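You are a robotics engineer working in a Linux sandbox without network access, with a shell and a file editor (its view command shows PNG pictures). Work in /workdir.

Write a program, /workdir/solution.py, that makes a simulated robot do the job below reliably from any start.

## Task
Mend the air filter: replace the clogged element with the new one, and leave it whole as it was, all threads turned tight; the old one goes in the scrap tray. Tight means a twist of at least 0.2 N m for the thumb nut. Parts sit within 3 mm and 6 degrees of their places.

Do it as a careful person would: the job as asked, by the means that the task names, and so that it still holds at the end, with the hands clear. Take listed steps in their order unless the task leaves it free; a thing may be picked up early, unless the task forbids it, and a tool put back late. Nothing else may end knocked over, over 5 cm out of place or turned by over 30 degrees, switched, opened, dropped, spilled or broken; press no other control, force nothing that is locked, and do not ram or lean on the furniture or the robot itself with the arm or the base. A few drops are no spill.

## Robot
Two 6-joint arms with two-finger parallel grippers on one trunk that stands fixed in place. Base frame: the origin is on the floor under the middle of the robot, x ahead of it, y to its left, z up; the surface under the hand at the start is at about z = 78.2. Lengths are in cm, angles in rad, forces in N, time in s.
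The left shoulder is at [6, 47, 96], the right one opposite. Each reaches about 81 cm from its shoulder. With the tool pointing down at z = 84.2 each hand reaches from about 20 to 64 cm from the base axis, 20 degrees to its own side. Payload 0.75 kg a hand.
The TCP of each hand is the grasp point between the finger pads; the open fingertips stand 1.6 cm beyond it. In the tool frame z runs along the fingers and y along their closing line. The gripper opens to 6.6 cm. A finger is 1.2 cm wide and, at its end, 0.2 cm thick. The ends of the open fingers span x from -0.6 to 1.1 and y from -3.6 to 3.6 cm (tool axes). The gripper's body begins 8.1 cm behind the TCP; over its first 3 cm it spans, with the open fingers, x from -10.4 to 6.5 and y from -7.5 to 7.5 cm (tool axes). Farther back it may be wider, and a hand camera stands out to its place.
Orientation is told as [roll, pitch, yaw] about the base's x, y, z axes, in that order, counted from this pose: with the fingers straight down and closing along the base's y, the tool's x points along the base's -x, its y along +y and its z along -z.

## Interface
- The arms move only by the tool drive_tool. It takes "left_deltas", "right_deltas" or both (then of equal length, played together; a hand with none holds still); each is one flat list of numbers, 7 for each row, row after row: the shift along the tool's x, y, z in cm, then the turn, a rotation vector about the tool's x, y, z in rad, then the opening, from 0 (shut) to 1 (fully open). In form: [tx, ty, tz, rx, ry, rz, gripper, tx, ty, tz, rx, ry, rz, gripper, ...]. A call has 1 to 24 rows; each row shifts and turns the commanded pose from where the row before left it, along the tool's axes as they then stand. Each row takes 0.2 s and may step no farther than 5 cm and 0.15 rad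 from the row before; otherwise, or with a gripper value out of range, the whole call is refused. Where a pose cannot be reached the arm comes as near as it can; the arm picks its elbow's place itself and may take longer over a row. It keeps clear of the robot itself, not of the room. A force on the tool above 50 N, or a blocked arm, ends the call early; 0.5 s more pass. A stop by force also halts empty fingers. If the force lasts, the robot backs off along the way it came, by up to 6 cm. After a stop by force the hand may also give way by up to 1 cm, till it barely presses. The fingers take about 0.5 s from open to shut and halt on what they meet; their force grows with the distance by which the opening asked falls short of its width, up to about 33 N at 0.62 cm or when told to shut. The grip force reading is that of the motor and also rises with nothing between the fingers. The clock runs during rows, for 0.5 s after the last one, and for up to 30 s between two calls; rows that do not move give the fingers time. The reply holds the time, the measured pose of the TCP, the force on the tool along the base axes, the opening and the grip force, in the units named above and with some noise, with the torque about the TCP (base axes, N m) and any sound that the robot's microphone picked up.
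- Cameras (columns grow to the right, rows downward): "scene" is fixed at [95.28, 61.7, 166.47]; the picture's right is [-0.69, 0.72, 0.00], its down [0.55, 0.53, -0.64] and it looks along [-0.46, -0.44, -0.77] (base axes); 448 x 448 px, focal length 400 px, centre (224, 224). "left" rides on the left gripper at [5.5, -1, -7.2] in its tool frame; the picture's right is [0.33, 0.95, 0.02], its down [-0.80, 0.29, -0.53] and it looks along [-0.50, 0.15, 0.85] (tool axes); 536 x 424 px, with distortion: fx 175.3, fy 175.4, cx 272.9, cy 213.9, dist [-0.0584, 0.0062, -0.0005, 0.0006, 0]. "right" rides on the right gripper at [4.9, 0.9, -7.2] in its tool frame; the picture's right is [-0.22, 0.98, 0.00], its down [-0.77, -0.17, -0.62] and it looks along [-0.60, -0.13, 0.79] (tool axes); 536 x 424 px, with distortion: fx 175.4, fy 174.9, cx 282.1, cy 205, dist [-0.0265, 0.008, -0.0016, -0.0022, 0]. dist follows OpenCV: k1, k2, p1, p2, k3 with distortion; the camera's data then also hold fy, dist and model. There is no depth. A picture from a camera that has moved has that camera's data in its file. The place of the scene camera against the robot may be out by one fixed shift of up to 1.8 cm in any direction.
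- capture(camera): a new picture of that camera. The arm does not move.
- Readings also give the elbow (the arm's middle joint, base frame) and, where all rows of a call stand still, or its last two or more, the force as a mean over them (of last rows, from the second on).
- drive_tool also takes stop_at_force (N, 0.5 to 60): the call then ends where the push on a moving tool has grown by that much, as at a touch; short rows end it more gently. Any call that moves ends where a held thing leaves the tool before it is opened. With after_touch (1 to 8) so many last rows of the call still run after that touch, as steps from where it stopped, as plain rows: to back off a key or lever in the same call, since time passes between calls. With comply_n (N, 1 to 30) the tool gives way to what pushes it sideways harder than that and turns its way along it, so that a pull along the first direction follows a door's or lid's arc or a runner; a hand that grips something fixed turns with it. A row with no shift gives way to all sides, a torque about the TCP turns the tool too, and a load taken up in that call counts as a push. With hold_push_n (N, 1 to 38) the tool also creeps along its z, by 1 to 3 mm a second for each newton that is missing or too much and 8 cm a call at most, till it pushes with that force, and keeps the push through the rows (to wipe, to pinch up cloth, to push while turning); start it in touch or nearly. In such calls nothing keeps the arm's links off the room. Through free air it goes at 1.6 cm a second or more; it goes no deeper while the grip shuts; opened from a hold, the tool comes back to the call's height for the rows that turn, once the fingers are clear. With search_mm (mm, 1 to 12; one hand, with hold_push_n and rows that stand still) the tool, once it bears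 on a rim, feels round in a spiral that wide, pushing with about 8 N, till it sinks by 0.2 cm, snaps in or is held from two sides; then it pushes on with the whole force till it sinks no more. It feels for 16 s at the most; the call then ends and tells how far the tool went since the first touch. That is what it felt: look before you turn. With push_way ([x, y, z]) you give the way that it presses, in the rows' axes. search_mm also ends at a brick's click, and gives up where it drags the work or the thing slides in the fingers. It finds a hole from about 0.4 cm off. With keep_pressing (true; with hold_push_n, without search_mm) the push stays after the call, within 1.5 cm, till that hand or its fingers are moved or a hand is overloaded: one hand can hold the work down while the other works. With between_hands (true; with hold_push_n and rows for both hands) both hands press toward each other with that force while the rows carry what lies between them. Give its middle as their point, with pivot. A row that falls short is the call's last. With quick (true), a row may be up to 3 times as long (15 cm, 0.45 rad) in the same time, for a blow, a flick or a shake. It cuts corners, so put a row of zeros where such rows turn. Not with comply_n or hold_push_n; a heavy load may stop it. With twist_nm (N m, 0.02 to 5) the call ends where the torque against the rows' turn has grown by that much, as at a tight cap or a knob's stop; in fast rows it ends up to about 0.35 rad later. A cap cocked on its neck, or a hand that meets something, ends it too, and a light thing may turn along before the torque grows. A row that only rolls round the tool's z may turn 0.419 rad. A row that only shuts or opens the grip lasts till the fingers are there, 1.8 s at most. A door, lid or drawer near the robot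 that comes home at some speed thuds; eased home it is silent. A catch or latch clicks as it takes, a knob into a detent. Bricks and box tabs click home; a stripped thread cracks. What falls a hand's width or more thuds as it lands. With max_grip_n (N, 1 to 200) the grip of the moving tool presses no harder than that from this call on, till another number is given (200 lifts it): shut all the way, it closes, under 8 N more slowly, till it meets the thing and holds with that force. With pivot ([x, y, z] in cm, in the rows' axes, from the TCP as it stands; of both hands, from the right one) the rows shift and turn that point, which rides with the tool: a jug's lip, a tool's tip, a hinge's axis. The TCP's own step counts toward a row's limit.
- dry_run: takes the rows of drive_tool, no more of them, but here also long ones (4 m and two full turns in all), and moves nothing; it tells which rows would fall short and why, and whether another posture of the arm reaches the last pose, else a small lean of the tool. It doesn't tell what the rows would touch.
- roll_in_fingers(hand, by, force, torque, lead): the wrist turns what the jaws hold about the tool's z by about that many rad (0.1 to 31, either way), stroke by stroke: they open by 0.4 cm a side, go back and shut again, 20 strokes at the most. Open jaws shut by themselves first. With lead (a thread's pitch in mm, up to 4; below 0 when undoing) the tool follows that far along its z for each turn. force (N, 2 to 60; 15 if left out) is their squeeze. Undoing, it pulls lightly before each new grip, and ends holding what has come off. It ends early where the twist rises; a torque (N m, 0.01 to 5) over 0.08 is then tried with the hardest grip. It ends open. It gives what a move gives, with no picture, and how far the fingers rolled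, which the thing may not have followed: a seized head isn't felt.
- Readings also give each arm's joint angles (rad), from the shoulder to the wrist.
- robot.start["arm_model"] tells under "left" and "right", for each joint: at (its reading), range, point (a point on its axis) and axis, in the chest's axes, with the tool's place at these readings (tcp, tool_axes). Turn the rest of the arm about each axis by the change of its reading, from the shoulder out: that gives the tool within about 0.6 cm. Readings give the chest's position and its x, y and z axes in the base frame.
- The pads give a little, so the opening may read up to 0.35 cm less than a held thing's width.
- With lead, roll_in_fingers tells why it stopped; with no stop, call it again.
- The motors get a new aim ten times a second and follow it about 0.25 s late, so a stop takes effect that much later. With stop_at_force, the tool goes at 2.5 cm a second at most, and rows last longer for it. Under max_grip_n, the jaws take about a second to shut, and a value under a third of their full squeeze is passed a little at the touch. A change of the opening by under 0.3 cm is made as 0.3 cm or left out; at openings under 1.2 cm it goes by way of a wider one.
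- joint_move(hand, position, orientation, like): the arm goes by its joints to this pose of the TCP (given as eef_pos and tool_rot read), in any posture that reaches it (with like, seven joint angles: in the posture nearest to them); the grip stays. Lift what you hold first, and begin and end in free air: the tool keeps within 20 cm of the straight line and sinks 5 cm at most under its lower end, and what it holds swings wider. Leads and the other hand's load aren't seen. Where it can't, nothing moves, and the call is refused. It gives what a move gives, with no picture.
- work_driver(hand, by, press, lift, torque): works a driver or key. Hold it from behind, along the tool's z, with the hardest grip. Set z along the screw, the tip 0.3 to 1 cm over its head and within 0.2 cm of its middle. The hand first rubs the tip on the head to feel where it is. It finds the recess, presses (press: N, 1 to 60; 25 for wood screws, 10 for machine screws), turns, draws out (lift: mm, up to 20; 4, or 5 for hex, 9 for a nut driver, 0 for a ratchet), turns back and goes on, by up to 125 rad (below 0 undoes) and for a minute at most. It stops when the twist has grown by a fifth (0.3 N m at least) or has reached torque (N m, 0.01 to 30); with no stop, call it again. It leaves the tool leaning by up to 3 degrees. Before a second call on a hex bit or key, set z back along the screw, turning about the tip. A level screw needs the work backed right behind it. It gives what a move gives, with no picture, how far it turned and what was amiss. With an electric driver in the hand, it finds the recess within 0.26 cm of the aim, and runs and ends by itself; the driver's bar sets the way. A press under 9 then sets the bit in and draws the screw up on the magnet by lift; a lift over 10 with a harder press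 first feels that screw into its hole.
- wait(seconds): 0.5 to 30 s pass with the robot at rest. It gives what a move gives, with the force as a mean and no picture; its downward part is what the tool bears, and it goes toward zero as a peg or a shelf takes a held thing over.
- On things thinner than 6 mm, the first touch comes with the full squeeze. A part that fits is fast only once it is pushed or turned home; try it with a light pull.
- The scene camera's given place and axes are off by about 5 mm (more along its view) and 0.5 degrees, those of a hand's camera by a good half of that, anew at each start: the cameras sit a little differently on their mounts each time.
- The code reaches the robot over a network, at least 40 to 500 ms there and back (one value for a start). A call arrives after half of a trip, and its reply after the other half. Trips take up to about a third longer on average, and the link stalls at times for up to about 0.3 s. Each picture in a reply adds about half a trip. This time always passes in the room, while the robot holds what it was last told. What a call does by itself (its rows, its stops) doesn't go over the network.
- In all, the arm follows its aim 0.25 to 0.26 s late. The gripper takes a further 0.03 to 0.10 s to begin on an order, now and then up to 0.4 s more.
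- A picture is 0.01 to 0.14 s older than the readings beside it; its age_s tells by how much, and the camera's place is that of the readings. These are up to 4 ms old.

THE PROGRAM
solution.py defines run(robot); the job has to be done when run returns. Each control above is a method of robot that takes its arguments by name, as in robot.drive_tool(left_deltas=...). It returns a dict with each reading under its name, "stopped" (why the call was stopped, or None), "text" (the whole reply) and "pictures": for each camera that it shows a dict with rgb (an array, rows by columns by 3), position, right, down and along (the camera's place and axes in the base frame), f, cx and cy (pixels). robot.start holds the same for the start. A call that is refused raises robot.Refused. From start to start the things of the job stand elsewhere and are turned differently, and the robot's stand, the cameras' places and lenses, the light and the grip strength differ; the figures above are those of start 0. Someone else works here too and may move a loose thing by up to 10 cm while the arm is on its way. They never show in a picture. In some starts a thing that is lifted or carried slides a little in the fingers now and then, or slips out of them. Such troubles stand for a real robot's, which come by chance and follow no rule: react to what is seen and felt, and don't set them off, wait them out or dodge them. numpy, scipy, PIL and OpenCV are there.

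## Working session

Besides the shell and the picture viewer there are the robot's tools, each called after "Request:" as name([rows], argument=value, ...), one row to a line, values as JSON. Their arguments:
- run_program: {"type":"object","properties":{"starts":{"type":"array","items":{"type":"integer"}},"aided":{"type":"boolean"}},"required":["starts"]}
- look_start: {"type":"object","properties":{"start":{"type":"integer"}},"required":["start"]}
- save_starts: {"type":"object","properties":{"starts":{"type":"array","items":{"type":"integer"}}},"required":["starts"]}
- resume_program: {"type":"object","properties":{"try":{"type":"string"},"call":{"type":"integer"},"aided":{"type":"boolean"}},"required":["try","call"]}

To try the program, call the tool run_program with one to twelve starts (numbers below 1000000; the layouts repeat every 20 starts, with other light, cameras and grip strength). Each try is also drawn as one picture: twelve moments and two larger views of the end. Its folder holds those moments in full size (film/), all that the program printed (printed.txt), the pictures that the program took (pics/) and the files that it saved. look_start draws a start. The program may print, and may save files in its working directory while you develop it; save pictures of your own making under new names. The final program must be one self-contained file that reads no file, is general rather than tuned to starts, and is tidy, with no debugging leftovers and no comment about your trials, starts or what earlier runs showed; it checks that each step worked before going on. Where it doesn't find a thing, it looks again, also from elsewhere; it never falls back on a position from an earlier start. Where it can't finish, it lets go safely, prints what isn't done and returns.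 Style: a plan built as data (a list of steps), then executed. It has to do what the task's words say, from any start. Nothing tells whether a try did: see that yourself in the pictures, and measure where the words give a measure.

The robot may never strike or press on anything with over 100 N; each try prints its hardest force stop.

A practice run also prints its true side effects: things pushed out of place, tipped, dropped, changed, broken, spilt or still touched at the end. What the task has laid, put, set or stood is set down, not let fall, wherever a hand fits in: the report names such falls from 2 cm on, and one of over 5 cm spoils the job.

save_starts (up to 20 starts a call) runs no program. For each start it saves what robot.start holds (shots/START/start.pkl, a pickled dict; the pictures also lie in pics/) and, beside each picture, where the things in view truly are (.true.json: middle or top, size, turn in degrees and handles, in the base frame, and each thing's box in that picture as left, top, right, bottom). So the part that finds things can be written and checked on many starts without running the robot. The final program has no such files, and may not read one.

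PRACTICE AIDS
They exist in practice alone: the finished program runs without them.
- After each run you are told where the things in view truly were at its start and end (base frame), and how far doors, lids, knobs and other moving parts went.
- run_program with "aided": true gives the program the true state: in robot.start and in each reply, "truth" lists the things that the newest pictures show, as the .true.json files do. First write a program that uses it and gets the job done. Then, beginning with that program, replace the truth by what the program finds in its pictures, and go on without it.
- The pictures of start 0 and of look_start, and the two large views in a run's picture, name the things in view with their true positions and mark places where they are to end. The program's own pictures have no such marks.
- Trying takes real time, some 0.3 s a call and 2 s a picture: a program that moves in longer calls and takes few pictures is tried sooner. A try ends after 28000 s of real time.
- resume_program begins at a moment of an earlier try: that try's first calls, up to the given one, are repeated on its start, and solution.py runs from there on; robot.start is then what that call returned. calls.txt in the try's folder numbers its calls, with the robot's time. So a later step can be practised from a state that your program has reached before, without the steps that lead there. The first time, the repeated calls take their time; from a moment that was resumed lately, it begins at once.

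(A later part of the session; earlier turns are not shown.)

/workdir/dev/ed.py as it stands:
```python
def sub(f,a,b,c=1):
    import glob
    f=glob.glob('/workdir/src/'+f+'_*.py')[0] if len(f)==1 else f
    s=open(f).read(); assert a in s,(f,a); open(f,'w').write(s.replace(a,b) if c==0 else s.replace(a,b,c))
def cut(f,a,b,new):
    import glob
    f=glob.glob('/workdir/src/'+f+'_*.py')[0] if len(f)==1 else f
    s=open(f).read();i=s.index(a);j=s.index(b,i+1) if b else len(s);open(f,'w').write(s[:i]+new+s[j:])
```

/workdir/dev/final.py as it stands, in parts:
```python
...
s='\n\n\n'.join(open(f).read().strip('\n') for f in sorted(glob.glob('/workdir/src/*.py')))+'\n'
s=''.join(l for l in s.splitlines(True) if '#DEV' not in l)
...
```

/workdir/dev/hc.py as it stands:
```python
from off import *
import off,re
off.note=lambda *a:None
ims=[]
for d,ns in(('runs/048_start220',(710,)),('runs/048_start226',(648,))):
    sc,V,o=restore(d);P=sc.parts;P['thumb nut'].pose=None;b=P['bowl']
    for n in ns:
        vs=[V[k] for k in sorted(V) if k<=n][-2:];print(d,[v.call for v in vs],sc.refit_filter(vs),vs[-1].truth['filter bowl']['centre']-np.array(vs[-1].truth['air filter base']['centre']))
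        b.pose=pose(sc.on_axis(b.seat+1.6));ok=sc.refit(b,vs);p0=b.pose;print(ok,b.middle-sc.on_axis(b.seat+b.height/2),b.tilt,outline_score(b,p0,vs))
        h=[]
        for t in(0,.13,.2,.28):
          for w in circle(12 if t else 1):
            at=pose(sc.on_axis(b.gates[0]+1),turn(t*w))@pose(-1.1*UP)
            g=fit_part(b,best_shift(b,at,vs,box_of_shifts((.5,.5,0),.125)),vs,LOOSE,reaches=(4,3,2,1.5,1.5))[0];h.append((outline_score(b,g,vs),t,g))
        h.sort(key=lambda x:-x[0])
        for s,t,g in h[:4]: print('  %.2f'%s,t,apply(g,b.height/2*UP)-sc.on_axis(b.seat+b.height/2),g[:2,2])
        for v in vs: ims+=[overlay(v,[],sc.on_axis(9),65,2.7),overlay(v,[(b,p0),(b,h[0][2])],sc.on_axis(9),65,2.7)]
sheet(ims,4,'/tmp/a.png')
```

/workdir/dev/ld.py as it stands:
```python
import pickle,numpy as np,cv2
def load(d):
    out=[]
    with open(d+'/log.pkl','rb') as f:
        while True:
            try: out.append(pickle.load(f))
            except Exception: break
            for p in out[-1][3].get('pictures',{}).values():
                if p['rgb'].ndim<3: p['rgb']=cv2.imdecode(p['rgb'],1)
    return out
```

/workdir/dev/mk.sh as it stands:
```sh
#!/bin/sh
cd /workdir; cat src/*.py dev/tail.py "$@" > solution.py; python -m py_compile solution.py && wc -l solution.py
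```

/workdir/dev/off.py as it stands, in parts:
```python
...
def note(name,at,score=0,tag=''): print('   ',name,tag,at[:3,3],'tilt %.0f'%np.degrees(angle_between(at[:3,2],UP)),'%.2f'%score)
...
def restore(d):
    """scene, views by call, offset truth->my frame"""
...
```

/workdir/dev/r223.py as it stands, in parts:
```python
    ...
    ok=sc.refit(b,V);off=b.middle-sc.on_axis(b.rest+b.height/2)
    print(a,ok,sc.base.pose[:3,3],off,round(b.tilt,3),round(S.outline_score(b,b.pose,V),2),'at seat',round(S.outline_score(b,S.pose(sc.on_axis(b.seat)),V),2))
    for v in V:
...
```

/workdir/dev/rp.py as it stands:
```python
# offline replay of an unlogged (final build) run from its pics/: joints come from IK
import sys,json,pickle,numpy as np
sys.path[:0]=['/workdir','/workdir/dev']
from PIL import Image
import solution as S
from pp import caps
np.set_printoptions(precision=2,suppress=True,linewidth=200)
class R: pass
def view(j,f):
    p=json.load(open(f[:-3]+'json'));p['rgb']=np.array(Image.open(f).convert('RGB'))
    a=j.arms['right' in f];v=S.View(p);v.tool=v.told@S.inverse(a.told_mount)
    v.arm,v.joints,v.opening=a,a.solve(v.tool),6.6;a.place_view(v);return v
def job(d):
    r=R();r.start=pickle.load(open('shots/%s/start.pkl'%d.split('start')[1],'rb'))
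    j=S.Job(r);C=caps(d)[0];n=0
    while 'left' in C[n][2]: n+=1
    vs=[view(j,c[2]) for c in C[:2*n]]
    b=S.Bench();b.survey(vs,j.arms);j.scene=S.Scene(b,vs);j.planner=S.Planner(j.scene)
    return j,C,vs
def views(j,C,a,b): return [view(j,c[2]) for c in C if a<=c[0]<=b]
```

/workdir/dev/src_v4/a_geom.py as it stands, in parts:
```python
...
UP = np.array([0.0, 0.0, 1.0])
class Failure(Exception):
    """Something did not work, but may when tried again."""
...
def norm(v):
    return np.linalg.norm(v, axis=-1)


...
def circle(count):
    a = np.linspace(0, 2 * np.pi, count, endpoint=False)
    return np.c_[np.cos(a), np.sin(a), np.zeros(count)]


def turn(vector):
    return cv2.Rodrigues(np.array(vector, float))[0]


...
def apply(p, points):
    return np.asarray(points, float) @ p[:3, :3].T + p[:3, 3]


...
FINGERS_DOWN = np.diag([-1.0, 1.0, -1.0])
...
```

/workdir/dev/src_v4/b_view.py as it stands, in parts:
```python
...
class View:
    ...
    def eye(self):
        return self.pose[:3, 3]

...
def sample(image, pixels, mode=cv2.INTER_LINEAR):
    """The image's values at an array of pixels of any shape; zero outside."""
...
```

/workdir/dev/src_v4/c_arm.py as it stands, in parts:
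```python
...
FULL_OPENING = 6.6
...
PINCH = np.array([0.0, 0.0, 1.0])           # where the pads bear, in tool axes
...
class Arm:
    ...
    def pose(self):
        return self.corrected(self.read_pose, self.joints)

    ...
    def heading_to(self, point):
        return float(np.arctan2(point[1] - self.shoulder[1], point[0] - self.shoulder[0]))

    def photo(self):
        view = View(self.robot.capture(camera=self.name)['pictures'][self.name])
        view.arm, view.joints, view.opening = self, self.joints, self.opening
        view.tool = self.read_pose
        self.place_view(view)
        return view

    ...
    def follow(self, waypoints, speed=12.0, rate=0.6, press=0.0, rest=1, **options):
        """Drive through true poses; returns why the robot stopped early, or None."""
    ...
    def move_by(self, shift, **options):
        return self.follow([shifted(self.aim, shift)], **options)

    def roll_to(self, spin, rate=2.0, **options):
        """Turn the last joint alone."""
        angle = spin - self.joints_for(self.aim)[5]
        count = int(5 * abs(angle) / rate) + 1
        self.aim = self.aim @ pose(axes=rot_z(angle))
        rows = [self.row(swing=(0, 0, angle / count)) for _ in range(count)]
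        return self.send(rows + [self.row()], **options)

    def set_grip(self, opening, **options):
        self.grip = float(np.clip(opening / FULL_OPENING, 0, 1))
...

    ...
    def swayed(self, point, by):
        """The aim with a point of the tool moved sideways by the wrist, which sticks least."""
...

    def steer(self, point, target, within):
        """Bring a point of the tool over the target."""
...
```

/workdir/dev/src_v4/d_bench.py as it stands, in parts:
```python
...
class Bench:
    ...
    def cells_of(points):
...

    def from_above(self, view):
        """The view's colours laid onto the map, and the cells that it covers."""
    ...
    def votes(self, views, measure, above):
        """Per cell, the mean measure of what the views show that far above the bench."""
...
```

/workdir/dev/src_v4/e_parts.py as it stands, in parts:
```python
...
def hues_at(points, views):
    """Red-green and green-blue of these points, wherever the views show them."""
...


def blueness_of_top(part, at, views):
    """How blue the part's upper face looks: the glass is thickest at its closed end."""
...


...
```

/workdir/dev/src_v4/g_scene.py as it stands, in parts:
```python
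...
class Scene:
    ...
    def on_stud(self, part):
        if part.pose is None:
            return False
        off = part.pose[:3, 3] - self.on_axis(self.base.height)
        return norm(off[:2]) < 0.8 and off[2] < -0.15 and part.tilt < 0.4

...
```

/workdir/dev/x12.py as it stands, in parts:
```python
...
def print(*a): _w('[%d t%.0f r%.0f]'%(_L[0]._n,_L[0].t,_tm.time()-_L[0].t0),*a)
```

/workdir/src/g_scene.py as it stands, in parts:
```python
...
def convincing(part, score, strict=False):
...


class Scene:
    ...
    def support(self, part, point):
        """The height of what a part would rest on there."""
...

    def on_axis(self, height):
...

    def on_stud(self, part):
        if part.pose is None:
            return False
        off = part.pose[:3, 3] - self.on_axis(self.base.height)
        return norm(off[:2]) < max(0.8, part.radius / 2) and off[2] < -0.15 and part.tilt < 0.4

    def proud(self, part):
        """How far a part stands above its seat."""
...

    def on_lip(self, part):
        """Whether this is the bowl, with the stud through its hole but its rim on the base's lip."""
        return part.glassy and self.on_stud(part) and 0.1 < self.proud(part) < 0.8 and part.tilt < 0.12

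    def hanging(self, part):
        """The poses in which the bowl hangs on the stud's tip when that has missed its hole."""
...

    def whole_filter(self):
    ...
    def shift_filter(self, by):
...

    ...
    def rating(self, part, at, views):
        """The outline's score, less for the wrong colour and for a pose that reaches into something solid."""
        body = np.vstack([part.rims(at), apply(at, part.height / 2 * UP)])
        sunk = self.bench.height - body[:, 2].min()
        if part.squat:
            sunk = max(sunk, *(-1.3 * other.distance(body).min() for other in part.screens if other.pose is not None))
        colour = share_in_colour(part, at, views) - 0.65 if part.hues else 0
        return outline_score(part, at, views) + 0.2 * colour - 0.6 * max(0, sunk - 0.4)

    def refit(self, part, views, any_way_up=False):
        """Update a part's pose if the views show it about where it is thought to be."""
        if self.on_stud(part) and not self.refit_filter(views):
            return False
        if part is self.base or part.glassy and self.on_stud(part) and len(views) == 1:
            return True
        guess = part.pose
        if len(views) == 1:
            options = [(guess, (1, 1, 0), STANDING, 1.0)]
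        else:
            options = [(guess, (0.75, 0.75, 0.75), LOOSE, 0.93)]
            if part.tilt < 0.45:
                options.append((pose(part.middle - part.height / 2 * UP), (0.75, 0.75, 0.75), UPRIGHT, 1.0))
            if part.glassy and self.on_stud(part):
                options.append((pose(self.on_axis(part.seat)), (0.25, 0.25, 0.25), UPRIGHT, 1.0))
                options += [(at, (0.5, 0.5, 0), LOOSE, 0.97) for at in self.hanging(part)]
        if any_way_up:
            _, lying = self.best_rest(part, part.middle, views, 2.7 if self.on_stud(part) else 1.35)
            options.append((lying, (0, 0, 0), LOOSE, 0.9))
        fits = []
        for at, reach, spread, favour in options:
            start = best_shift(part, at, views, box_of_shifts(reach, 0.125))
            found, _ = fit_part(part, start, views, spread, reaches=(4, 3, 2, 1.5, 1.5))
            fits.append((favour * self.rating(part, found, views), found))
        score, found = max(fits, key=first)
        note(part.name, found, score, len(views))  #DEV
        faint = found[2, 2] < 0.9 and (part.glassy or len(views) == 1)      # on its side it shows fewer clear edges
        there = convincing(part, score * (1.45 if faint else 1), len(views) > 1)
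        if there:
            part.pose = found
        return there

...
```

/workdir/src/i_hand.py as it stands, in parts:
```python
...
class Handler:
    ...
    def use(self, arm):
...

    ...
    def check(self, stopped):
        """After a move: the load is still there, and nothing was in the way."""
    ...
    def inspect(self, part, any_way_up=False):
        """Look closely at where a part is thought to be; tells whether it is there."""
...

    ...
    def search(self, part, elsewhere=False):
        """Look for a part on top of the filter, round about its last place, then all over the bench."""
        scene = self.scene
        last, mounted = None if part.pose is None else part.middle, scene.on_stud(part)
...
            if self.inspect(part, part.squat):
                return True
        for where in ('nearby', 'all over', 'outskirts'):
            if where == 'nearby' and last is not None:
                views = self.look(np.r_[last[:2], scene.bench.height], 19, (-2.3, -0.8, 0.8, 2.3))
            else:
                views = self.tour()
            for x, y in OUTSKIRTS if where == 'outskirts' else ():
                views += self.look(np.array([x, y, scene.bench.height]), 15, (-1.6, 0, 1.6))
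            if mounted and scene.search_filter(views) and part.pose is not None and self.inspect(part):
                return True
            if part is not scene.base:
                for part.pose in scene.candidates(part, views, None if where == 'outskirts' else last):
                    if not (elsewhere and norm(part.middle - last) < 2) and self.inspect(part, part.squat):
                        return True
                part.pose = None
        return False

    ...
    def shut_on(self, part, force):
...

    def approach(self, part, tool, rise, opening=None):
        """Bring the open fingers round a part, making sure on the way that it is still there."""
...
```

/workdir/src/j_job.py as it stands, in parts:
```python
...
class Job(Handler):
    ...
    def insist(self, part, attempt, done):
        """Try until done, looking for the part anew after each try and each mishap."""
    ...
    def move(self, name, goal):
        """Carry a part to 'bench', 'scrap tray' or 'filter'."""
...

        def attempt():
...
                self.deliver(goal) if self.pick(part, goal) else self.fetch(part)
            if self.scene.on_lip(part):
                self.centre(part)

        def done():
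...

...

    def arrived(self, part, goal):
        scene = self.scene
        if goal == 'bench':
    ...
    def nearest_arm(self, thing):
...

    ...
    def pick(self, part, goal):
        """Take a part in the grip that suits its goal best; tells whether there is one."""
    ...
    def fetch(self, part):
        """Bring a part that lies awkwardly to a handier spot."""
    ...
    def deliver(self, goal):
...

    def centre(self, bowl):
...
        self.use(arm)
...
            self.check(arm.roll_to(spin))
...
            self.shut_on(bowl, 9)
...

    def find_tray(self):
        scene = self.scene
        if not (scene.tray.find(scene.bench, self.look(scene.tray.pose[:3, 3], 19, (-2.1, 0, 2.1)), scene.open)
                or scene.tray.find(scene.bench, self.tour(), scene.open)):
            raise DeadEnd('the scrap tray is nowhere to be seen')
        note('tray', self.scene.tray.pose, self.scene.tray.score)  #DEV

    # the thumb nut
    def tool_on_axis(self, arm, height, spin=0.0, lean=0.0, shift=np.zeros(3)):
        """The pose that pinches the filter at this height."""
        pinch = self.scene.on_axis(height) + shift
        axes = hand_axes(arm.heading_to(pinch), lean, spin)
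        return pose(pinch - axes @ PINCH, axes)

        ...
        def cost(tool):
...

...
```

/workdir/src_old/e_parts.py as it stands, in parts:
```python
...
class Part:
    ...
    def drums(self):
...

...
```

View /tmp/a.png

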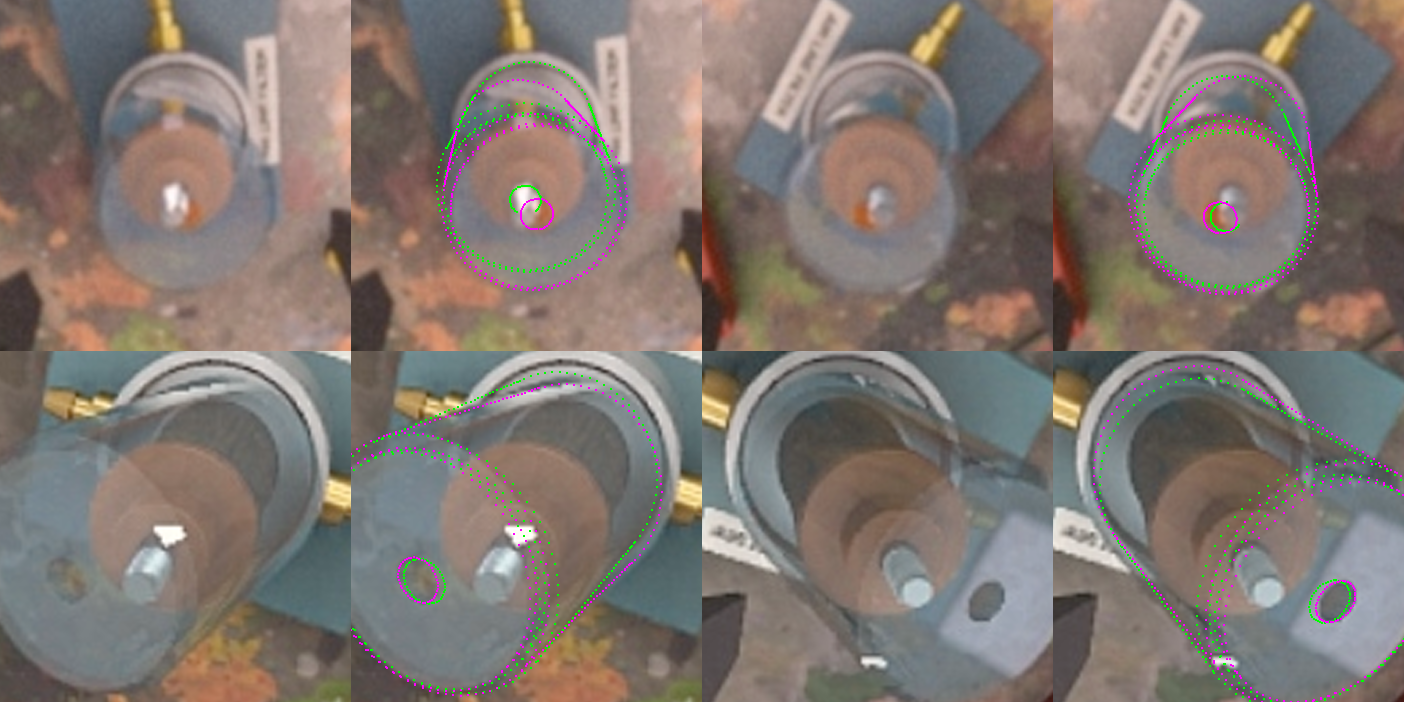

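```bash
cd /workdir/dev && cat > /tmp/e.py <<'EOF'
from ed import *
sub('g',"norm(off[:2]) < 0.8 and off[2] < -0.15","norm(off[:2]) < max(0.8, part.radius / 2) and off[2] < -0.15")
sub('g','''        leans = [np.eye(3)] + [turn(0.17 * way) for way in circle(8)]
        return [pose(self.on_axis(part.gates[0] + 1), axes) @ pose(-1.1 * UP) for axes in leans]
''','''        leans = [np.eye(3)] + [turn(tilt * way) for tilt in (0.13, 0.25) for way in circle(10)]
        return [pose(self.on_axis(part.gates[0] + 2), axes) @ pose(-2.1 * UP) for axes in leans]
''')
sub('g',"LOOSE, 0.93) for at in self.hanging(part)]","LOOSE, 0.97) for at in self.hanging(part)]")
sub('g',"0.2 < self.proud(part) < 0.8 and part.tilt < 0.12","0.1 < self.proud(part) < 0.8 and part.tilt < 0.12")
sub('i','''        if part.squat:
            part.pose = pose(np.r_[scene.on_axis(0)[:2], scene.support(part, scene.on_axis(0))])
            if self.inspect(part, True):
                return True
''','''        if part.squat or part.glassy:
            top = np.r_[scene.on_axis(0)[:2], scene.support(part, scene.on_axis(0))]
            part.pose = pose(top if part.squat else scene.on_axis(part.seat))
            if self.inspect(part, part.squat):
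                return True
''')
cut('j','''        part, worth_centring =''','''        scene = self.scene
        if goal == 'bench':''','''        part, tries = self.scene.parts[name], []

        def attempt():
            tries.append(goal == 'filter' and self.scene.on_lip(part) and tries[-1:] != [True])
            if not tries[-1]:
                self.deliver(goal) if self.pick(part, goal) else self.fetch(part)
            if self.scene.on_lip(part):
                self.centre(part)

        def done():
            return self.arrived(part, goal) and (not self.scene.on_lip(part) or sum(tries) > 0)

        self.insist(part, attempt, done)

    def arrived(self, part, goal):
''')
cut('j','''    def centre(self, bowl):''','''    def find_tray(self):''','''    def centre(self, bowl):
        """Nudge the bowl to and fro low down, from all sides, so that it leaves the base's lip and sinks in."""
        arm = self.nearest_arm(bowl)
        tool = self.tool_on_axis(arm, bowl.seat + 2.3, -2.4)
        if not np.isfinite(self.planner.cost(arm, tool, 7, ignore=[bowl])):
            raise Failure('no hand gets round the bowl')
        self.use(arm)
        self.approach(bowl, tool, 7)
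        for spin in np.linspace(-2.4, 2.4, 5):
            self.check(arm.roll_to(spin))
            arm.steer(PINCH, self.scene.on_axis(0), 0.08)
            sway = (FULL_OPENING / 2 - bowl.radius + 0.25) * arm.pose[:3, 1]
            self.check(arm.follow([arm.swayed(PINCH, sway), arm.swayed(PINCH, -sway), arm.aim], speed=1.5))
            self.shut_on(bowl, 9)
            self.check(arm.set_grip(FULL_OPENING))
            note('bowl', arm.photo().pose * 0 + tool @ pose(axes=FINGERS_DOWN), spin, 'pinched')  #DEV
        self.check(arm.move_by(7 * UP, speed=6))

''')
sub('j',"lean=0.0, aside=0.0, shift","lean=0.0, shift")
sub('j',"arm.heading_to(pinch) + aside","arm.heading_to(pinch)")
EOF
PYTHONPATH=. python /tmp/e.py; cd ..; python dev/final.py; python dev/hc.py | grep -E "^True|^False"; python dev/r223.py | tail -7
cat > dev/hd.py <<'EOF'
# the bowl is NOT on the filter in these views: is it falsely seen there?
from off import *
import off,re
S_=[];off.note=lambda n,a,s=0,t='':S_.append((n,s))
for d in sys.argv[1:]:
    L=open(d+'/notes.txt').read().split('\n');out=[];sc=None
    for nm in('new element','retainer','bowl'):
        ix=[i for i,l in enumerate(L) if nm+' seated' in l]
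        m=[re.match(r'\s+(\d+) %s 2'%nm,l) for l in L[ix[-1]:ix[-1]+5]] if ix else [];m=[x for x in m if x]
        if not m: continue
        if sc is None: sc,V,o=restore(d)
        n=int(m[0][1]);vs=[V[k] for k in sorted(V) if k<=n][-2:];P=sc.parts
        f=[l for l in L if re.match(r'\s+%d filter 2'%n,l)][0];xy=np.array(f.split('[')[1].split(']')[0].split(),float)
        sc.shift_filter((xy-sc.base.pose[:3,3])*[1,1,0]);P['clogged element'].pose=P['thumb nut'].pose=None
        for k in('new element','retainer','bowl'): P[k].pose=pose(sc.on_axis(P[k].seat))
        if nm=='new element': P['retainer'].pose=None
        b=P['bowl'];ok=sc.refit(b,vs);out.append('%s %d %.2f z%.2f blue %.2f'%(nm[:4],ok,S_[-1][1],sc.proud(b),blueness_of_top(b,b.pose,vs)))
    if out: print(d[5:],' | '.join(out),flush=True)
EOF
ls -d runs/02[378]* | awk 'NR%2==1' | xargs -n 7 -P2 python dev/hd.py 2>&1 | tail -20
```

```text
once ['run']
attrs never read set()
undefined {'trouble'}
2077 lines; long: []
[]
True [ 0.16 -0.03  1.41] 0.13959569102403202 0.41655386846265724
True [ 0.36 -0.35  1.46] 0.27420755996680646 0.47490051826796836
546 True [37.42 10.38 78.77] [ 0.19 -0.08  0.29] 0.029 0.43 at seat 0.35
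594 True [37.43 10.39 78.77] [ 0.03 -0.12  0.4 ] 0.0 0.42 at seat 0.32
699 True [37.43 10.39 78.77] [ 0.04 -0.09  0.44] 0.0 0.39 at seat 0.3
806 True [37.42 10.38 78.77] [ 0.   -0.11  0.49] 0.0 0.44 at seat 0.34
883 True [37.43 10.4  78.77] [-0.62 -0.12  1.24] 0.272 0.46 at seat 0.21
931 True [37.43 10.39 78.77] [-0.79 -0.08  1.11] 0.221 0.47 at seat 0.17
937 True [37.44 10.43 78.77] [-0.59  0.02  1.3 ] 0.258 0.53 at seat 0.28
027_start69 new  0 0.21 z0.00 blue -0.14 | reta 0 0.23 z0.00 blue -0.77 | bowl 1 0.43 z-0.01 blue -0.13
023_start42 new  0 0.23 z0.00 blue -0.02 | reta 0 0.22 z0.00 blue -0.66 | bowl 1 0.43 z-0.04 blue 0.03
027_start76 new  0 0.27 z0.00 blue -0.01 | reta 0 0.29 z0.00 blue -0.66 | bowl 1 0.46 z-0.07 blue -0.11
023_start44 new  0 0.22 z0.00 blue -0.23 | reta 0 0.20 z0.00 blue -0.94 | bowl 1 0.41 z-0.04 blue -0.07
028_start58 new  0 0.21 z0.00 blue -0.14 | reta 0 0.18 z0.00 blue -0.73 | bowl 1 0.42 z-0.07 blue -0.07
023_start46 new  0 0.22 z0.00 blue -0.18 | reta 0 0.23 z0.00 blue -0.81 | bowl 1 0.46 z-0.12 blue -0.13
028_start63 new  0 0.28 z0.00 blue 0.01 | reta 0 0.29 z0.00 blue -0.63 | bowl 1 0.39 z-0.07 blue -0.04
023_start53 new  0 0.20 z0.00 blue -0.20 | reta 0 0.18 z0.00 blue -1.04 | bowl 1 0.46 z-0.01 blue -0.09
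028_start65 new  0 0.27 z0.00 blue -0.05 | reta 1 0.34 z-0.91 blue -0.80 | bowl 1 0.43 z-0.09 blue -0.14
027_start58 new  0 0.22 z0.00 blue -0.14 | reta 0 0.19 z0.00 blue -0.74 | bowl 1 0.44 z-0.12 blue -0.07
028_start71 new  0 0.13 z0.00 blue -0.21 | reta 1 0.36 z-1.18 blue -0.55 | bowl 1 0.44 z0.01 blue -0.05
027_start60 new  1 0.35 z0.12 blue 0.08 | reta 1 0.35 z-0.04 blue -0.51 | bowl 1 0.43 z0.06 blue -0.03
027_start67 new  0 0.24 z0.00 blue -0.14 | reta 0 0.26 z0.00 blue -1.03 | bowl 1 0.46 z-0.09 blue -0.06
```

```bash
cd /workdir && sed -i "s/for nm in('new element','retainer','bowl'):/for nm in('retainer','bowl'):/" dev/hd.py && (ls -d runs/02[378]* | awk 'NR%2==0'; ls -d runs/021* runs/020* runs/024_start4[789] runs/024_start5[01] runs/025_start54 runs/026_start5[67] runs/033* runs/039*) | timeout 570 xargs -n 4 -P2 python dev/hd.py 2>&1 | grep -E "^0" | cut -c1-90; sed -i "s/print(a,ok,/print(a,ok,round(S.blueness_of_top(b,b.pose,V),2),/" dev/r223.py
```

```text
023_start43 reta 1 0.36 z-0.89 blue -0.49 | bowl 1 0.44 z-0.12 blue -0.02
027_start59 reta 1 0.33 z-0.39 blue -0.62 | bowl 1 0.45 z-0.05 blue -0.11
023_start45 reta 1 0.32 z-0.91 blue -0.55 | bowl 1 0.42 z-0.06 blue -0.01
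027_start61 reta 0 0.31 z0.00 blue -0.43 | bowl 1 0.47 z0.07 blue -0.02
027_start68 reta 0 0.20 z0.00 blue -0.83 | bowl 1 0.45 z-0.02 blue -0.04
023_start52 reta 0 0.25 z0.00 blue -0.77 | bowl 1 0.38 z-0.09 blue -0.10
027_start70 reta 0 0.29 z0.00 blue -0.65 | bowl 1 0.44 z0.08 blue -0.05
023_start55 reta 1 0.37 z-1.00 blue -0.66 | bowl 1 0.46 z-0.01 blue -0.07
027_start74 reta 1 0.37 z-1.16 blue -0.78 | bowl 1 0.43 z-0.03 blue -0.08
028_start66 reta 0 0.21 z0.00 blue -0.77 | bowl 1 0.44 z-0.09 blue -0.05
027_start77 reta 0 0.22 z0.00 blue -0.62 | bowl 1 0.37 z0.06 blue -0.08
028_start77 reta 0 0.22 z0.00 blue -0.64 | bowl 1 0.39 z0.04 blue -0.09
028_start62 reta 0 0.25 z0.00 blue -0.77 | bowl 1 0.41 z-0.13 blue -0.06
020_start23 reta 1 0.33 z-0.89 blue -0.52 | bowl 1 0.45 z0.00 blue -0.06
028_start64 reta 0 0.22 z0.00 blue -0.53 | bowl 1 0.44 z0.01 blue -0.06
020_start29 reta 0 0.31 z0.00 blue -0.96 | bowl 1 0.42 z-0.03 blue -0.18
021_start32 reta 0 0.21 z0.00 blue -0.78
020_start30 reta 1 0.32 z-0.83 blue -0.36 | bowl 1 0.50 z0.01 blue 0.04
020_start31 reta 1 0.40 z-1.12 blue -0.40 | bowl 1 0.44 z-0.03 blue 0.11
021_start33 reta 0 0.27 z0.00 blue -0.83 | bowl 1 0.41 z-0.20 blue -0.07
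020_start40 reta 1 0.40 z-1.07 blue -0.63 | bowl 1 0.48 z-0.06 blue -0.07
021_start34 reta 1 0.34 z-1.21 blue -0.58 | bowl 1 0.43 z-0.08 blue -0.10
020_start41 reta 1 0.32 z-0.21 blue -0.70 | bowl 1 0.42 z-0.09 blue -0.09
021_start35 reta 1 0.32 z-0.35 blue -0.43 | bowl 1 0.48 z0.04 blue 0.08
021_start36 reta 1 0.32 z-0.38 blue -0.49 | bowl 1 0.49 z-0.00 blue -0.07
039_start112 reta 0 0.21 z0.00 blue -0.75 | bowl 1 0.44 z-0.17 blue -0.05
021_start37 reta 0 0.25 z0.00 blue -0.69 | bowl 1 0.36 z0.10 blue -0.04
039_start124 reta 0 0.25 z0.00 blue -0.64 | bowl 1 0.39 z-0.04 blue -0.11
021_start38 reta 0 0.20 z0.00 blue -1.13 | bowl 1 0.43 z-0.08 blue -0.26
039_start127 reta 0 0.21 z0.00 blue -0.79 | bowl 1 0.47 z-0.05 blue -0.13
021_start39 reta 1 0.39 z-1.19 blue -0.70 | bowl 1 0.45 z-0.09 blue -0.18
```

```bash
cd /workdir && python dev/r223.py | cut -c1-20 | tail -7; cat > dev/he.py <<'EOF'
from off import *
import off,re
off.note=lambda *a:None
for d in sys.argv[1:]:
    sc,V,o=restore(d);P=sc.parts;P['thumb nut'].pose=None;b=P['bowl'];out=[]
    for m in re.finditer(r'C (lip|hung|done) (\d+) .*true (\S+)',open(d+'/notes.txt').read()):
        n=int(m[2]);vs=[V[k] for k in sorted(V) if k<=n][-2:];b.pose=pose(sc.on_axis(b.seat));ok=sc.refit(b,vs)
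        out.append('%s:%.2f/%.2f%s'%(m[3],sc.proud(b),blueness_of_top(b,b.pose,vs),'' if ok else '!'))
    print(d[5:],*out)
EOF
ls -d runs/048* | xargs -n 2 -P2 python dev/he.py
```

```text
546 True -0.05 [37.4
594 True -0.04 [37.4
699 True -0.04 [37.4
806 True -0.04 [37.4
883 True 0.05 [37.43
931 True 0.05 [37.43
937 True 0.02 [37.44
048_start226 0.0:-0.01/-0.07 0.4:0.35/-0.05 0.0:-0.02/-0.08 0.6:0.61/-0.04 0.0:-0.01/-0.07 0.4:0.36/-0.05 0.0:-0.04/-0.07 0.6:0.58/-0.04 0.0:-0.00/-0.07 1.5:1.68/-0.00
048_start232 0.3:0.00/-0.25! 0.0:0.00/-0.25! 1.6:0.00/-0.16! 0.0:0.00/-0.25! 1.6:0.00/-0.16! 0.0:0.00/-0.26! 0.5:0.00/-0.23! 0.0:0.00/-0.26! 0.5:0.00/-0.24! 0.0:0.00/-0.25! 1.6:0.00/-0.07! 0.0:0.00/-0.26!
048_start220 0.4:0.18/-0.23 0.5:0.27/-0.23 0.4:0.17/-0.22 1.5:1.50/-0.11 0.0:-0.16/-0.25 0.4:0.24/-0.22 0.0:-0.09/-0.24 0.4:0.21/-0.23 0.4:0.17/-0.23 1.6:1.44/-0.18 0.0:-0.15/-0.24
048_start223 0.5:0.40/-0.04 0.0:-0.04/-0.07 0.5:0.97/-0.02 0.0:-0.09/-0.06 1.5:1.46/-0.02 0.0:-0.07/-0.06 0.0:-0.04/-0.05 0.3:0.32/-0.03 0.0:-0.18/-0.06 1.6:1.49/0.01 0.0:0.01/-0.05
```

```bash
cd /workdir && cat > dev/hf.py <<'EOF'
from off import *
import off,re
off.note=lambda *a:None
def cast(b,v):
    c,cov=b.from_above(v);m=b.bare&(cov>0)
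    return np.median(-np.diff(np.log(c[m]+8))-b.tones[m][:,:2],0)
for d in sys.argv[1:]:
    L=open(d+'/notes.txt').read().split('\n');out=[];sc=None
    for nm in('retainer','bowl'):
        ix=[i for i,l in enumerate(L) if nm+' seated' in l]
        m=[re.match(r'\s+(\d+) %s 2'%nm,l) for l in L[ix[-1]:ix[-1]+5]] if ix else [];m=[x for x in m if x]
        if not m: continue
        if sc is None: sc,V,o=restore(d)
        n=int(m[0][1]);vs=[V[k] for k in sorted(V) if k<=n][-2:];P=sc.parts
        f=[l for l in L if re.match(r'\s+%d filter 2'%n,l)][0];xy=np.array(f.split('[')[1].split(']')[0].split(),float)
        sc.shift_filter((xy-sc.base.pose[:3,3])*[1,1,0]);r=P['retainer']
        pts=apply(r.pose,sc.scale*(1.55*circle(24)+.45*UP))
        h=np.mean([np.median(hues_at(pts,[v]),0) for v in vs],0);c=np.mean([cast(sc.bench,v) for v in vs],0)
        out.append('%s %s %s'%(nm[:4],h,h-c))
    if out: print(d[5:],' | '.join(out),flush=True)
EOF
(ls -d runs/021_start3[3-9] runs/020_start{23,29,30,31} runs/027_start{60,61,67,69} runs/023_start{43,44,53} runs/048_start220) | timeout 570 xargs -n 4 -P2 python dev/hf.py 2>&1 | cut -c1-100
```

```text
020_start23 reta [0.62 0.34] [0.52 0.24] | bowl [0.15 0.07] [ 0.05 -0.03]
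021_start33 reta [0.72 0.65] [0.58 0.61] | bowl [0.23 0.03] [ 0.09 -0.01]
020_start29 reta [0.77 0.97] [0.55 0.95] | bowl [0.34 0.08] [0.12 0.06]
021_start34 reta [0.59 0.55] [0.49 0.41] | bowl [0.19 0.08] [ 0.1  -0.06]
020_start30 reta [0.42 0.36] [0.36 0.35] | bowl [0.09 0.02] [0.03 0.01]
021_start35 reta [0.57 0.32] [0.52 0.32] | bowl [ 0.12 -0.03] [ 0.07 -0.03]
020_start31 reta [0.67 0.28] [0.61 0.32] | bowl [ 0.15 -0.07] [ 0.08 -0.03]
021_start36 reta [0.65 0.27] [0.58 0.19] | bowl [0.18 0.06] [ 0.11 -0.02]
021_start37 reta [0.67 0.46] [0.58 0.38] | bowl [0.2  0.01] [ 0.12 -0.06]
023_start44 reta [0.58 0.96] [0.54 0.79] | bowl [0.12 0.14] [ 0.09 -0.03]
021_start38 reta [0.81 1.04] [0.63 0.83] | bowl [0.32 0.19] [ 0.13 -0.01]
023_start53 reta [0.69 1.19] [0.45 1.21] | bowl [0.27 0.04] [0.02 0.06]
021_start39 reta [0.77 0.52] [0.67 0.24] | bowl [0.24 0.15] [ 0.13 -0.13]
027_start60 reta [0.5  0.49] [0.53 0.34] | bowl [0.08 0.11] [ 0.11 -0.05]
023_start43 reta [0.6  0.36] [0.52 0.21] | bowl [0.15 0.02] [ 0.06 -0.12]
027_start61 reta [0.63 0.25] [0.5  0.21] | bowl [ 0.19 -0.  ] [ 0.06 -0.04]
027_start67 reta [0.6  1.26] [0.48 1.12] | bowl [0.15 0.11] [ 0.04 -0.03]
027_start69 reta [0.72 0.61] [0.53 0.55] | bowl [0.27 0.05] [ 0.09 -0.01]
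048_start220 bowl [0.3  0.14] [0.1  0.04]
```

```bash
cd /workdir/dev && cat > /tmp/e.py <<'EOF'
from ed import *
sub('g','''        there = convincing(part, score * (1.45 if faint else 1), len(views) > 1)
''','''        there = convincing(part, score * (1.45 if faint else 1), len(views) > 1)
        if part.glassy and self.on_stud(part):
            there = convincing(part, score) and self.under_glass(views)
''')
sub('g','''    def refit(self, part, views''','''    def under_glass(self, views):
        """Whether the orange retainer looks as dull as it does through the bowl."""
        retainer, bench = self.parts['retainer'], self.bench
        ring = self.on_axis(retainer.seat + retainer.drums[0, 2]) + 0.78 * retainer.radius * circle(24)
        warmth = bench.votes(views, lambda tones: tones[..., 0] + tones[..., 1], ring[0, 2] - bench.height)
        note('warmth', pose(), np.median(sample(warmth, bench.cells_of(ring))))  #DEV
        return np.median(sample(warmth, bench.cells_of(ring))) < 0.34

    def refit(self, part, views''')
cut('j','''        part, tries =''','''        self.insist(part, attempt, done)''','''        part, only_centred = self.scene.parts[name], [False]

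        def attempt():
            only_centred.append(goal == 'filter' and self.scene.on_lip(part) and not only_centred[-1])
            if not only_centred[-1]:
                self.deliver(goal) if self.pick(part, goal) else self.fetch(part)
            if self.scene.on_lip(part):
                self.centre(part)

        def done():
            return self.arrived(part, goal) and (any(only_centred) or not self.scene.on_lip(part))

''')
EOF
PYTHONPATH=. python /tmp/e.py; cd ..; python dev/final.py; (ls -d runs/020_start{23,30,31} runs/027_start{60,61} runs/023_start{43,46} runs/021_start38) | xargs -n 4 -P2 python dev/hd.py 2>&1 | cut -c1-100; dev/mk.sh dev/x12.py
```

```text
once ['run']
attrs never read set()
undefined {'trouble'}
2086 lines; long: []
[]
020_start23 reta 0 0.62 z0.00 blue -0.56 | bowl 1 0.01 z0.00 blue -0.06
023_start43 reta 0 0.59 z0.00 blue -0.54 | bowl 1 -0.05 z-0.12 blue -0.02
020_start30 reta 0 0.60 z0.00 blue -0.40 | bowl 1 0.02 z0.01 blue 0.04
023_start46 reta 0 0.23 z0.00 blue -0.81 | bowl 1 0.05 z-0.12 blue -0.13
020_start31 reta 0 0.71 z0.00 blue -0.46 | bowl 1 0.04 z-0.03 blue 0.11
027_start60 reta 0 0.67 z0.00 blue -0.51 | bowl 1 0.06 z0.06 blue -0.03
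021_start38 reta 0 0.20 z0.00 blue -1.13 | bowl 1 0.09 z-0.08 blue -0.26
027_start61 reta 0 0.57 z0.00 blue -0.43 | bowl 1 0.01 z0.07 blue -0.02
2180 solution.py
```

Request:
run_program(starts=[220,226,232,223], aided=true)

```text
start 220: the program ran to its end; ended at 998 s after 774 calls; force stops 0; side effects: none; picture: runs/049_start220/film.png
truly, at the start (base frame, cm): air filter base middle [44.6, -10.9, 84.6], turned -64.0 degrees; new element middle [44.6, 14.4, 81.7], turned -163.0 degrees; element retainer middle [44.6, -10.9, 88.3], turned -64.0 degrees; filter bowl middle [44.6, -10.9, 85.9], turned -64.0 degrees; thumb nut middle [44.6, -10.9, 90.4], turned -64.0 degrees; clogged element middle [44.6, -10.9, 84.8], turned -64.0 degrees; scrap top [47.5, -35.4, 78.6], turned -79.0 degrees; spares board middle [42.6, 16.5, 78.7], turned -91.0 degrees; scrap tray middle [47.5, -35.4, 79.7], turned -79.0 degrees
truly, at the end (base frame, cm): air filter base middle [44.6, -11.0, 84.6], turned -63.0 degrees; new element middle [44.6, 14.4, 81.7], turned -163.0 degrees; element retainer middle [44.6, -11.0, 88.3], turned -61.0 degrees; filter bowl middle [44.7, -11.0, 85.9], turned -8.0 degrees; thumb nut middle [35.0, -1.6, 79.0], turned -92.0 degrees; clogged element middle [44.6, -11.0, 84.8], turned -62.0 degrees; scrap top [47.5, -35.4, 78.6], turned -79.0 degrees; air filter leaflet middle [38.8, 49.0, 91.5], turned -94.0 degrees; scrap tray middle [47.5, -35.4, 79.7], turned -79.0 degrees; spares board middle [42.6, 16.5, 78.7], turned -91.0 degrees
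truly, parts that move: airbrush needle stop turns from 0 (shut) to 360 (open) degrees: 0 at the start, 0 to 0 on the way, 0 at the end; airbrush air button slides from 0 (shut) to 2 (open) mm: -0 at the start, -0 to -0 on the way, -0 at the end

start 226: the program ran to its end; ended at 1203 s after 959 calls; force stops 0; side effects: none; picture: runs/049_start226/film.png
truly, at the start (base frame, cm): air filter base middle [46.5, 6.6, 84.5], turned -63.0 degrees; new element middle [48.4, 24.0, 81.8], turned -82.0 degrees; element retainer middle [46.5, 6.6, 88.1], turned -63.0 degrees; filter bowl middle [46.5, 6.6, 85.8], turned -63.0 degrees; thumb nut middle [46.5, 6.6, 90.2], turned -63.0 degrees; clogged element middle [46.5, 6.6, 84.8], turned -63.0 degrees; scrap top [49.2, -16.4, 78.7], turned -77.0 degrees; spares board middle [48.4, 22.9, 78.8], turned -86.0 degrees; scrap tray middle [49.2, -16.4, 79.7], turned -77.0 degrees
truly, at the end (base frame, cm): air filter base middle [46.4, 6.4, 84.5], turned -62.0 degrees; new element middle [48.4, 24.0, 81.8], turned -82.0 degrees; element retainer middle [46.5, 6.4, 88.1], turned -68.0 degrees; filter bowl middle [46.5, 6.3, 85.8], turned 171.0 degrees; thumb nut middle [38.3, 16.2, 79.0], turned -177.0 degrees; clogged element middle [46.4, 6.4, 84.8], turned -63.0 degrees; scrap top [49.2, -16.4, 78.7], turned -77.0 degrees; air filter leaflet middle [41.3, 58.1, 92.4], turned -79.0 degrees; spares board middle [48.4, 22.9, 78.8], turned -86.0 degrees; scrap tray middle [49.2, -16.4, 79.7], turned -77.0 degrees
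truly, parts that move: airbrush needle stop turns from 0 (shut) to 360 (open) degrees: 0 at the start, 0 to 0 on the way, 0 at the end; airbrush air button slides from 0 (shut) to 2 (open) mm: -0 at the start, -0 to -0 on the way, -0 at the end

start 232: the program ran to its end; ended at 1250 s after 989 calls; force stops 0; side effects: none; picture: runs/049_start232/film.png
truly, at the start (base frame, cm): air filter base middle [42.5, 1.5, 83.8], turned -117.0 degrees; new element middle [45.4, 30.2, 81.0], turned 35.0 degrees; element retainer middle [42.5, 1.5, 87.5], turned -117.0 degrees; filter bowl middle [42.5, 1.5, 85.2], turned -117.0 degrees; thumb nut middle [42.5, 1.5, 89.6], turned -117.0 degrees; clogged element middle [42.5, 1.5, 84.1], turned -117.0 degrees; scrap top [50.8, -15.1, 77.9], turned -80.0 degrees; spares board middle [43.3, 28.7, 78.0], turned -101.0 degrees; scrap tray middle [50.8, -15.1, 79.1], turned -80.0 degrees; airbrush needle stop middle [65.4, -21.8, 78.1], turned to 0.0 degrees (shut 0.0, open 360.0); used cotton swab middle [66.0, 27.5, 77.7], turned -82.0 degrees
truly, at the end (base frame, cm): air filter base middle [40.8, 3.5, 83.8], turned -117.0 degrees; new element middle [45.4, 30.2, 81.0], turned 35.0 degrees; element retainer middle [40.7, 3.5, 87.5], turned -112.0 degrees; filter bowl middle [40.7, 3.5, 85.2], turned -53.0 degrees; thumb nut middle [47.8, 14.0, 78.3], turned 25.0 degrees; clogged element middle [40.7, 3.6, 84.1], turned -114.0 degrees; scrap top [50.8, -15.1, 77.9], turned -80.0 degrees; spares board middle [43.3, 28.7, 78.0], turned -101.0 degrees; air filter leaflet middle [47.8, 63.7, 91.4], turned -87.0 degrees
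truly, parts that move: airbrush needle stop turns from 0 (shut) to 360 (open) degrees: 0 at the start, 0 to 0 on the way, 0 at the end; airbrush air button slides from 0 (shut) to 2 (open) mm: -0 at the start, -0 to -0 on the way, -0 at the end

start 223: the program ran to its end; ended at 1215 s after 783 calls; force stops 0; side effects: none; picture: runs/049_start223/film.png
truly, at the start (base frame, cm): air filter base middle [37.9, 10.4, 84.7], turned -27.0 degrees; new element middle [39.0, 32.8, 82.0], turned 95.0 degrees; element retainer middle [37.9, 10.4, 88.2], turned -27.0 degrees; filter bowl middle [37.9, 10.4, 86.0], turned -27.0 degrees; thumb nut middle [37.9, 10.4, 90.2], turned -27.0 degrees; clogged element middle [37.9, 10.4, 84.9], turned -27.0 degrees; scrap top [41.9, -10.1, 79.1], turned -99.0 degrees; scrap tray middle [41.9, -10.1, 80.2], turned -99.0 degrees; spares board middle [35.5, 31.7, 79.1], turned -75.0 degrees; used cotton swab middle [64.4, 31.2, 78.8], turned -81.0 degrees; air hose middle [68.5, 22.1, 79.5]
truly, at the end (base frame, cm): air filter base middle [37.9, 10.4, 84.7], turned -27.0 degrees; new element middle [39.0, 32.8, 82.0], turned 95.0 degrees; element retainer middle [37.9, 10.4, 88.2], turned -27.0 degrees; filter bowl middle [37.9, 10.4, 86.0], turned 139.0 degrees; thumb nut middle [46.5, 19.2, 79.4], turned -94.0 degrees; clogged element middle [37.9, 10.4, 84.9], turned -27.0 degrees; scrap top [41.9, -10.1, 79.1], turned -99.0 degrees; spares board middle [35.5, 31.7, 79.1], turned -75.0 degrees; air filter leaflet middle [42.1, 65.3, 91.8], turned -78.0 degrees; scrap tray middle [41.9, -10.1, 80.2], turned -99.0 degrees
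truly, parts that move: airbrush needle stop turns from 0 (shut) to 360 (open) degrees: 0 at the start, 0 to 0 on the way, 0 at the end; airbrush air button slides from 0 (shut) to 2 (open) mm: -0 at the start, -0 to -0 on the way, -0 at the end
```

```bash
cd /workdir && python dev/final.py >/dev/null; cat > dev/bs.py <<'EOF'
import sys,re
for d in sys.argv[1:]:
    print('==',d);o=''
    for l in open(d+'/notes.txt'):
        if 'pinched' in l: o+=' p'+re.search(r'z0 (\S+)',l)[1][1:]
        elif 'bowl seated' in l: o+=' s'+re.search(r'(\S+) \|',l)[1]
        elif l.startswith('C '):
            w=l.split();o+=' %s(%s|%s)'%(w[1],w[4],w[7])+('\n' if w[1]=='done' else '')
        elif re.match(r'\[|Trace|\w*Error',l): o+=' <'+l.strip()[:70]+'>'
    print(o)
EOF
python dev/bs.py $(ls -d runs/* | tail -4)
```

```text
== runs/049_start220
 s0.22 released(0.27|0.0) lip(-0.14|0.0) s0.36 released(0.49|0.6) lip(0.24|0.6) p2.2 p2.2 p2.2 p2.2 p2.2 done(-0.11|0.0)
 s0.00 released(1.69|1.7) hung(1.62|1.7) s-0.02 done(-0.14|0.0)
 s0.28 released(0.44|0.4) lip(0.24|0.4) p2.2 p2.2 p2.2 p2.2 p2.2 done(-0.08|0.0)
 s0.31 released(0.39|0.4) lip(0.19|0.4) s0.00 released(1.68|1.7) hung(1.69|1.7) s0.29 p2.2 p2.2 p2.2 p2.2 p2.2 done(-0.06|0.0)

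== runs/049_start223
 s0.16 released(0.31|0.5) lip(0.39|0.5) p2.4 p2.4 p2.4 p2.4 p2.4 done(0.06|0.0)
 s0.06 released(0.16|0.0) lip(-0.08|0.0) s-0.00 released(1.55|1.5) hung(1.47|1.5) s-0.10 done(-0.12|0.0)
 s-0.11 released(-0.01|0.3) lip(0.33|0.3) p2.4 p2.4 p2.4 p2.4 p2.4 done(0.01|0.0)
 s0.02 released(0.15|0.0) lip(-0.17|0.0) s-0.00 released(1.32|1.5) hung(1.51|1.5) s0.19 p2.4 p2.4 p2.4 p2.4 p2.4 done(-0.14|0.0)

== runs/049_start226
 s1.40 s1.43 s1.36 s1.39 s1.41 s1.40 <[370 t436 r805]   the bowl does not go over the stud> lip(-3.97|-3.9) s0.39 p2.2 p2.2 p2.2 p2.2 p2.2 done(-0.03|0.0)
 s0.14 released(0.25|0.4) lip(0.38|0.4) p2.2 p2.2 p2.2 p2.2 p2.2 done(-0.01|0.0)
 s0.00 released(1.73|1.7) hung(1.72|1.7) s0.03 done(0.01|0.0)
 s0.27 released(0.40|0.4) lip(0.40|0.4) p2.2 p2.2 p2.2 p2.2 p2.2 done(-0.02|0.0)
 s0.06 released(0.13|0.4) lip(0.37|0.4) p2.2 p2.2 p2.2 p2.2 p2.2 done(0.03|0.0)
 s-0.00 released(1.66|1.7) hung(1.71|1.7) s0.02 done(0.01|0.0)

== runs/049_start232
 s0.33 released(0.43|0.3) lip(0.41|0.3) p1.5 p1.5 p1.5 p1.5 p1.5 done(-0.09|0.0)
 s1.55 s0.43 released(0.51|0.0) lip(-0.06|0.0) s-0.00 released(1.61|1.4) hung(1.54|1.4) s-0.01 done(-0.01|0.0)
 s1.43 s1.43 s1.46 s1.44 s1.42 s1.46 <[616 t774 r1324]   the bowl does not go over the stud> lip(-3.98|-4.0) s0.04 done(-0.04|0.0)
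 s1.68 s1.68 s1.64 s1.68 s1.66 s0.59 released(0.92|0.5) lip(0.50|0.5) p1.8 p1.5 p1.5 p1.5 p1.5 done(0.00|0.0)
 s0.00 released(1.74|1.6) hung(1.70|1.6) s0.26 p1.5 p1.5 p1.5 p1.5 p1.5 done(-0.08|0.0)
```

```bash
cd /workdir && python dev/final.py && cp solution.py dev/final_v5.py && cp -r src dev/src_v5
```

```text
once ['run']
attrs never read set()
undefined {'trouble'}
2086 lines; long: []
[]
```

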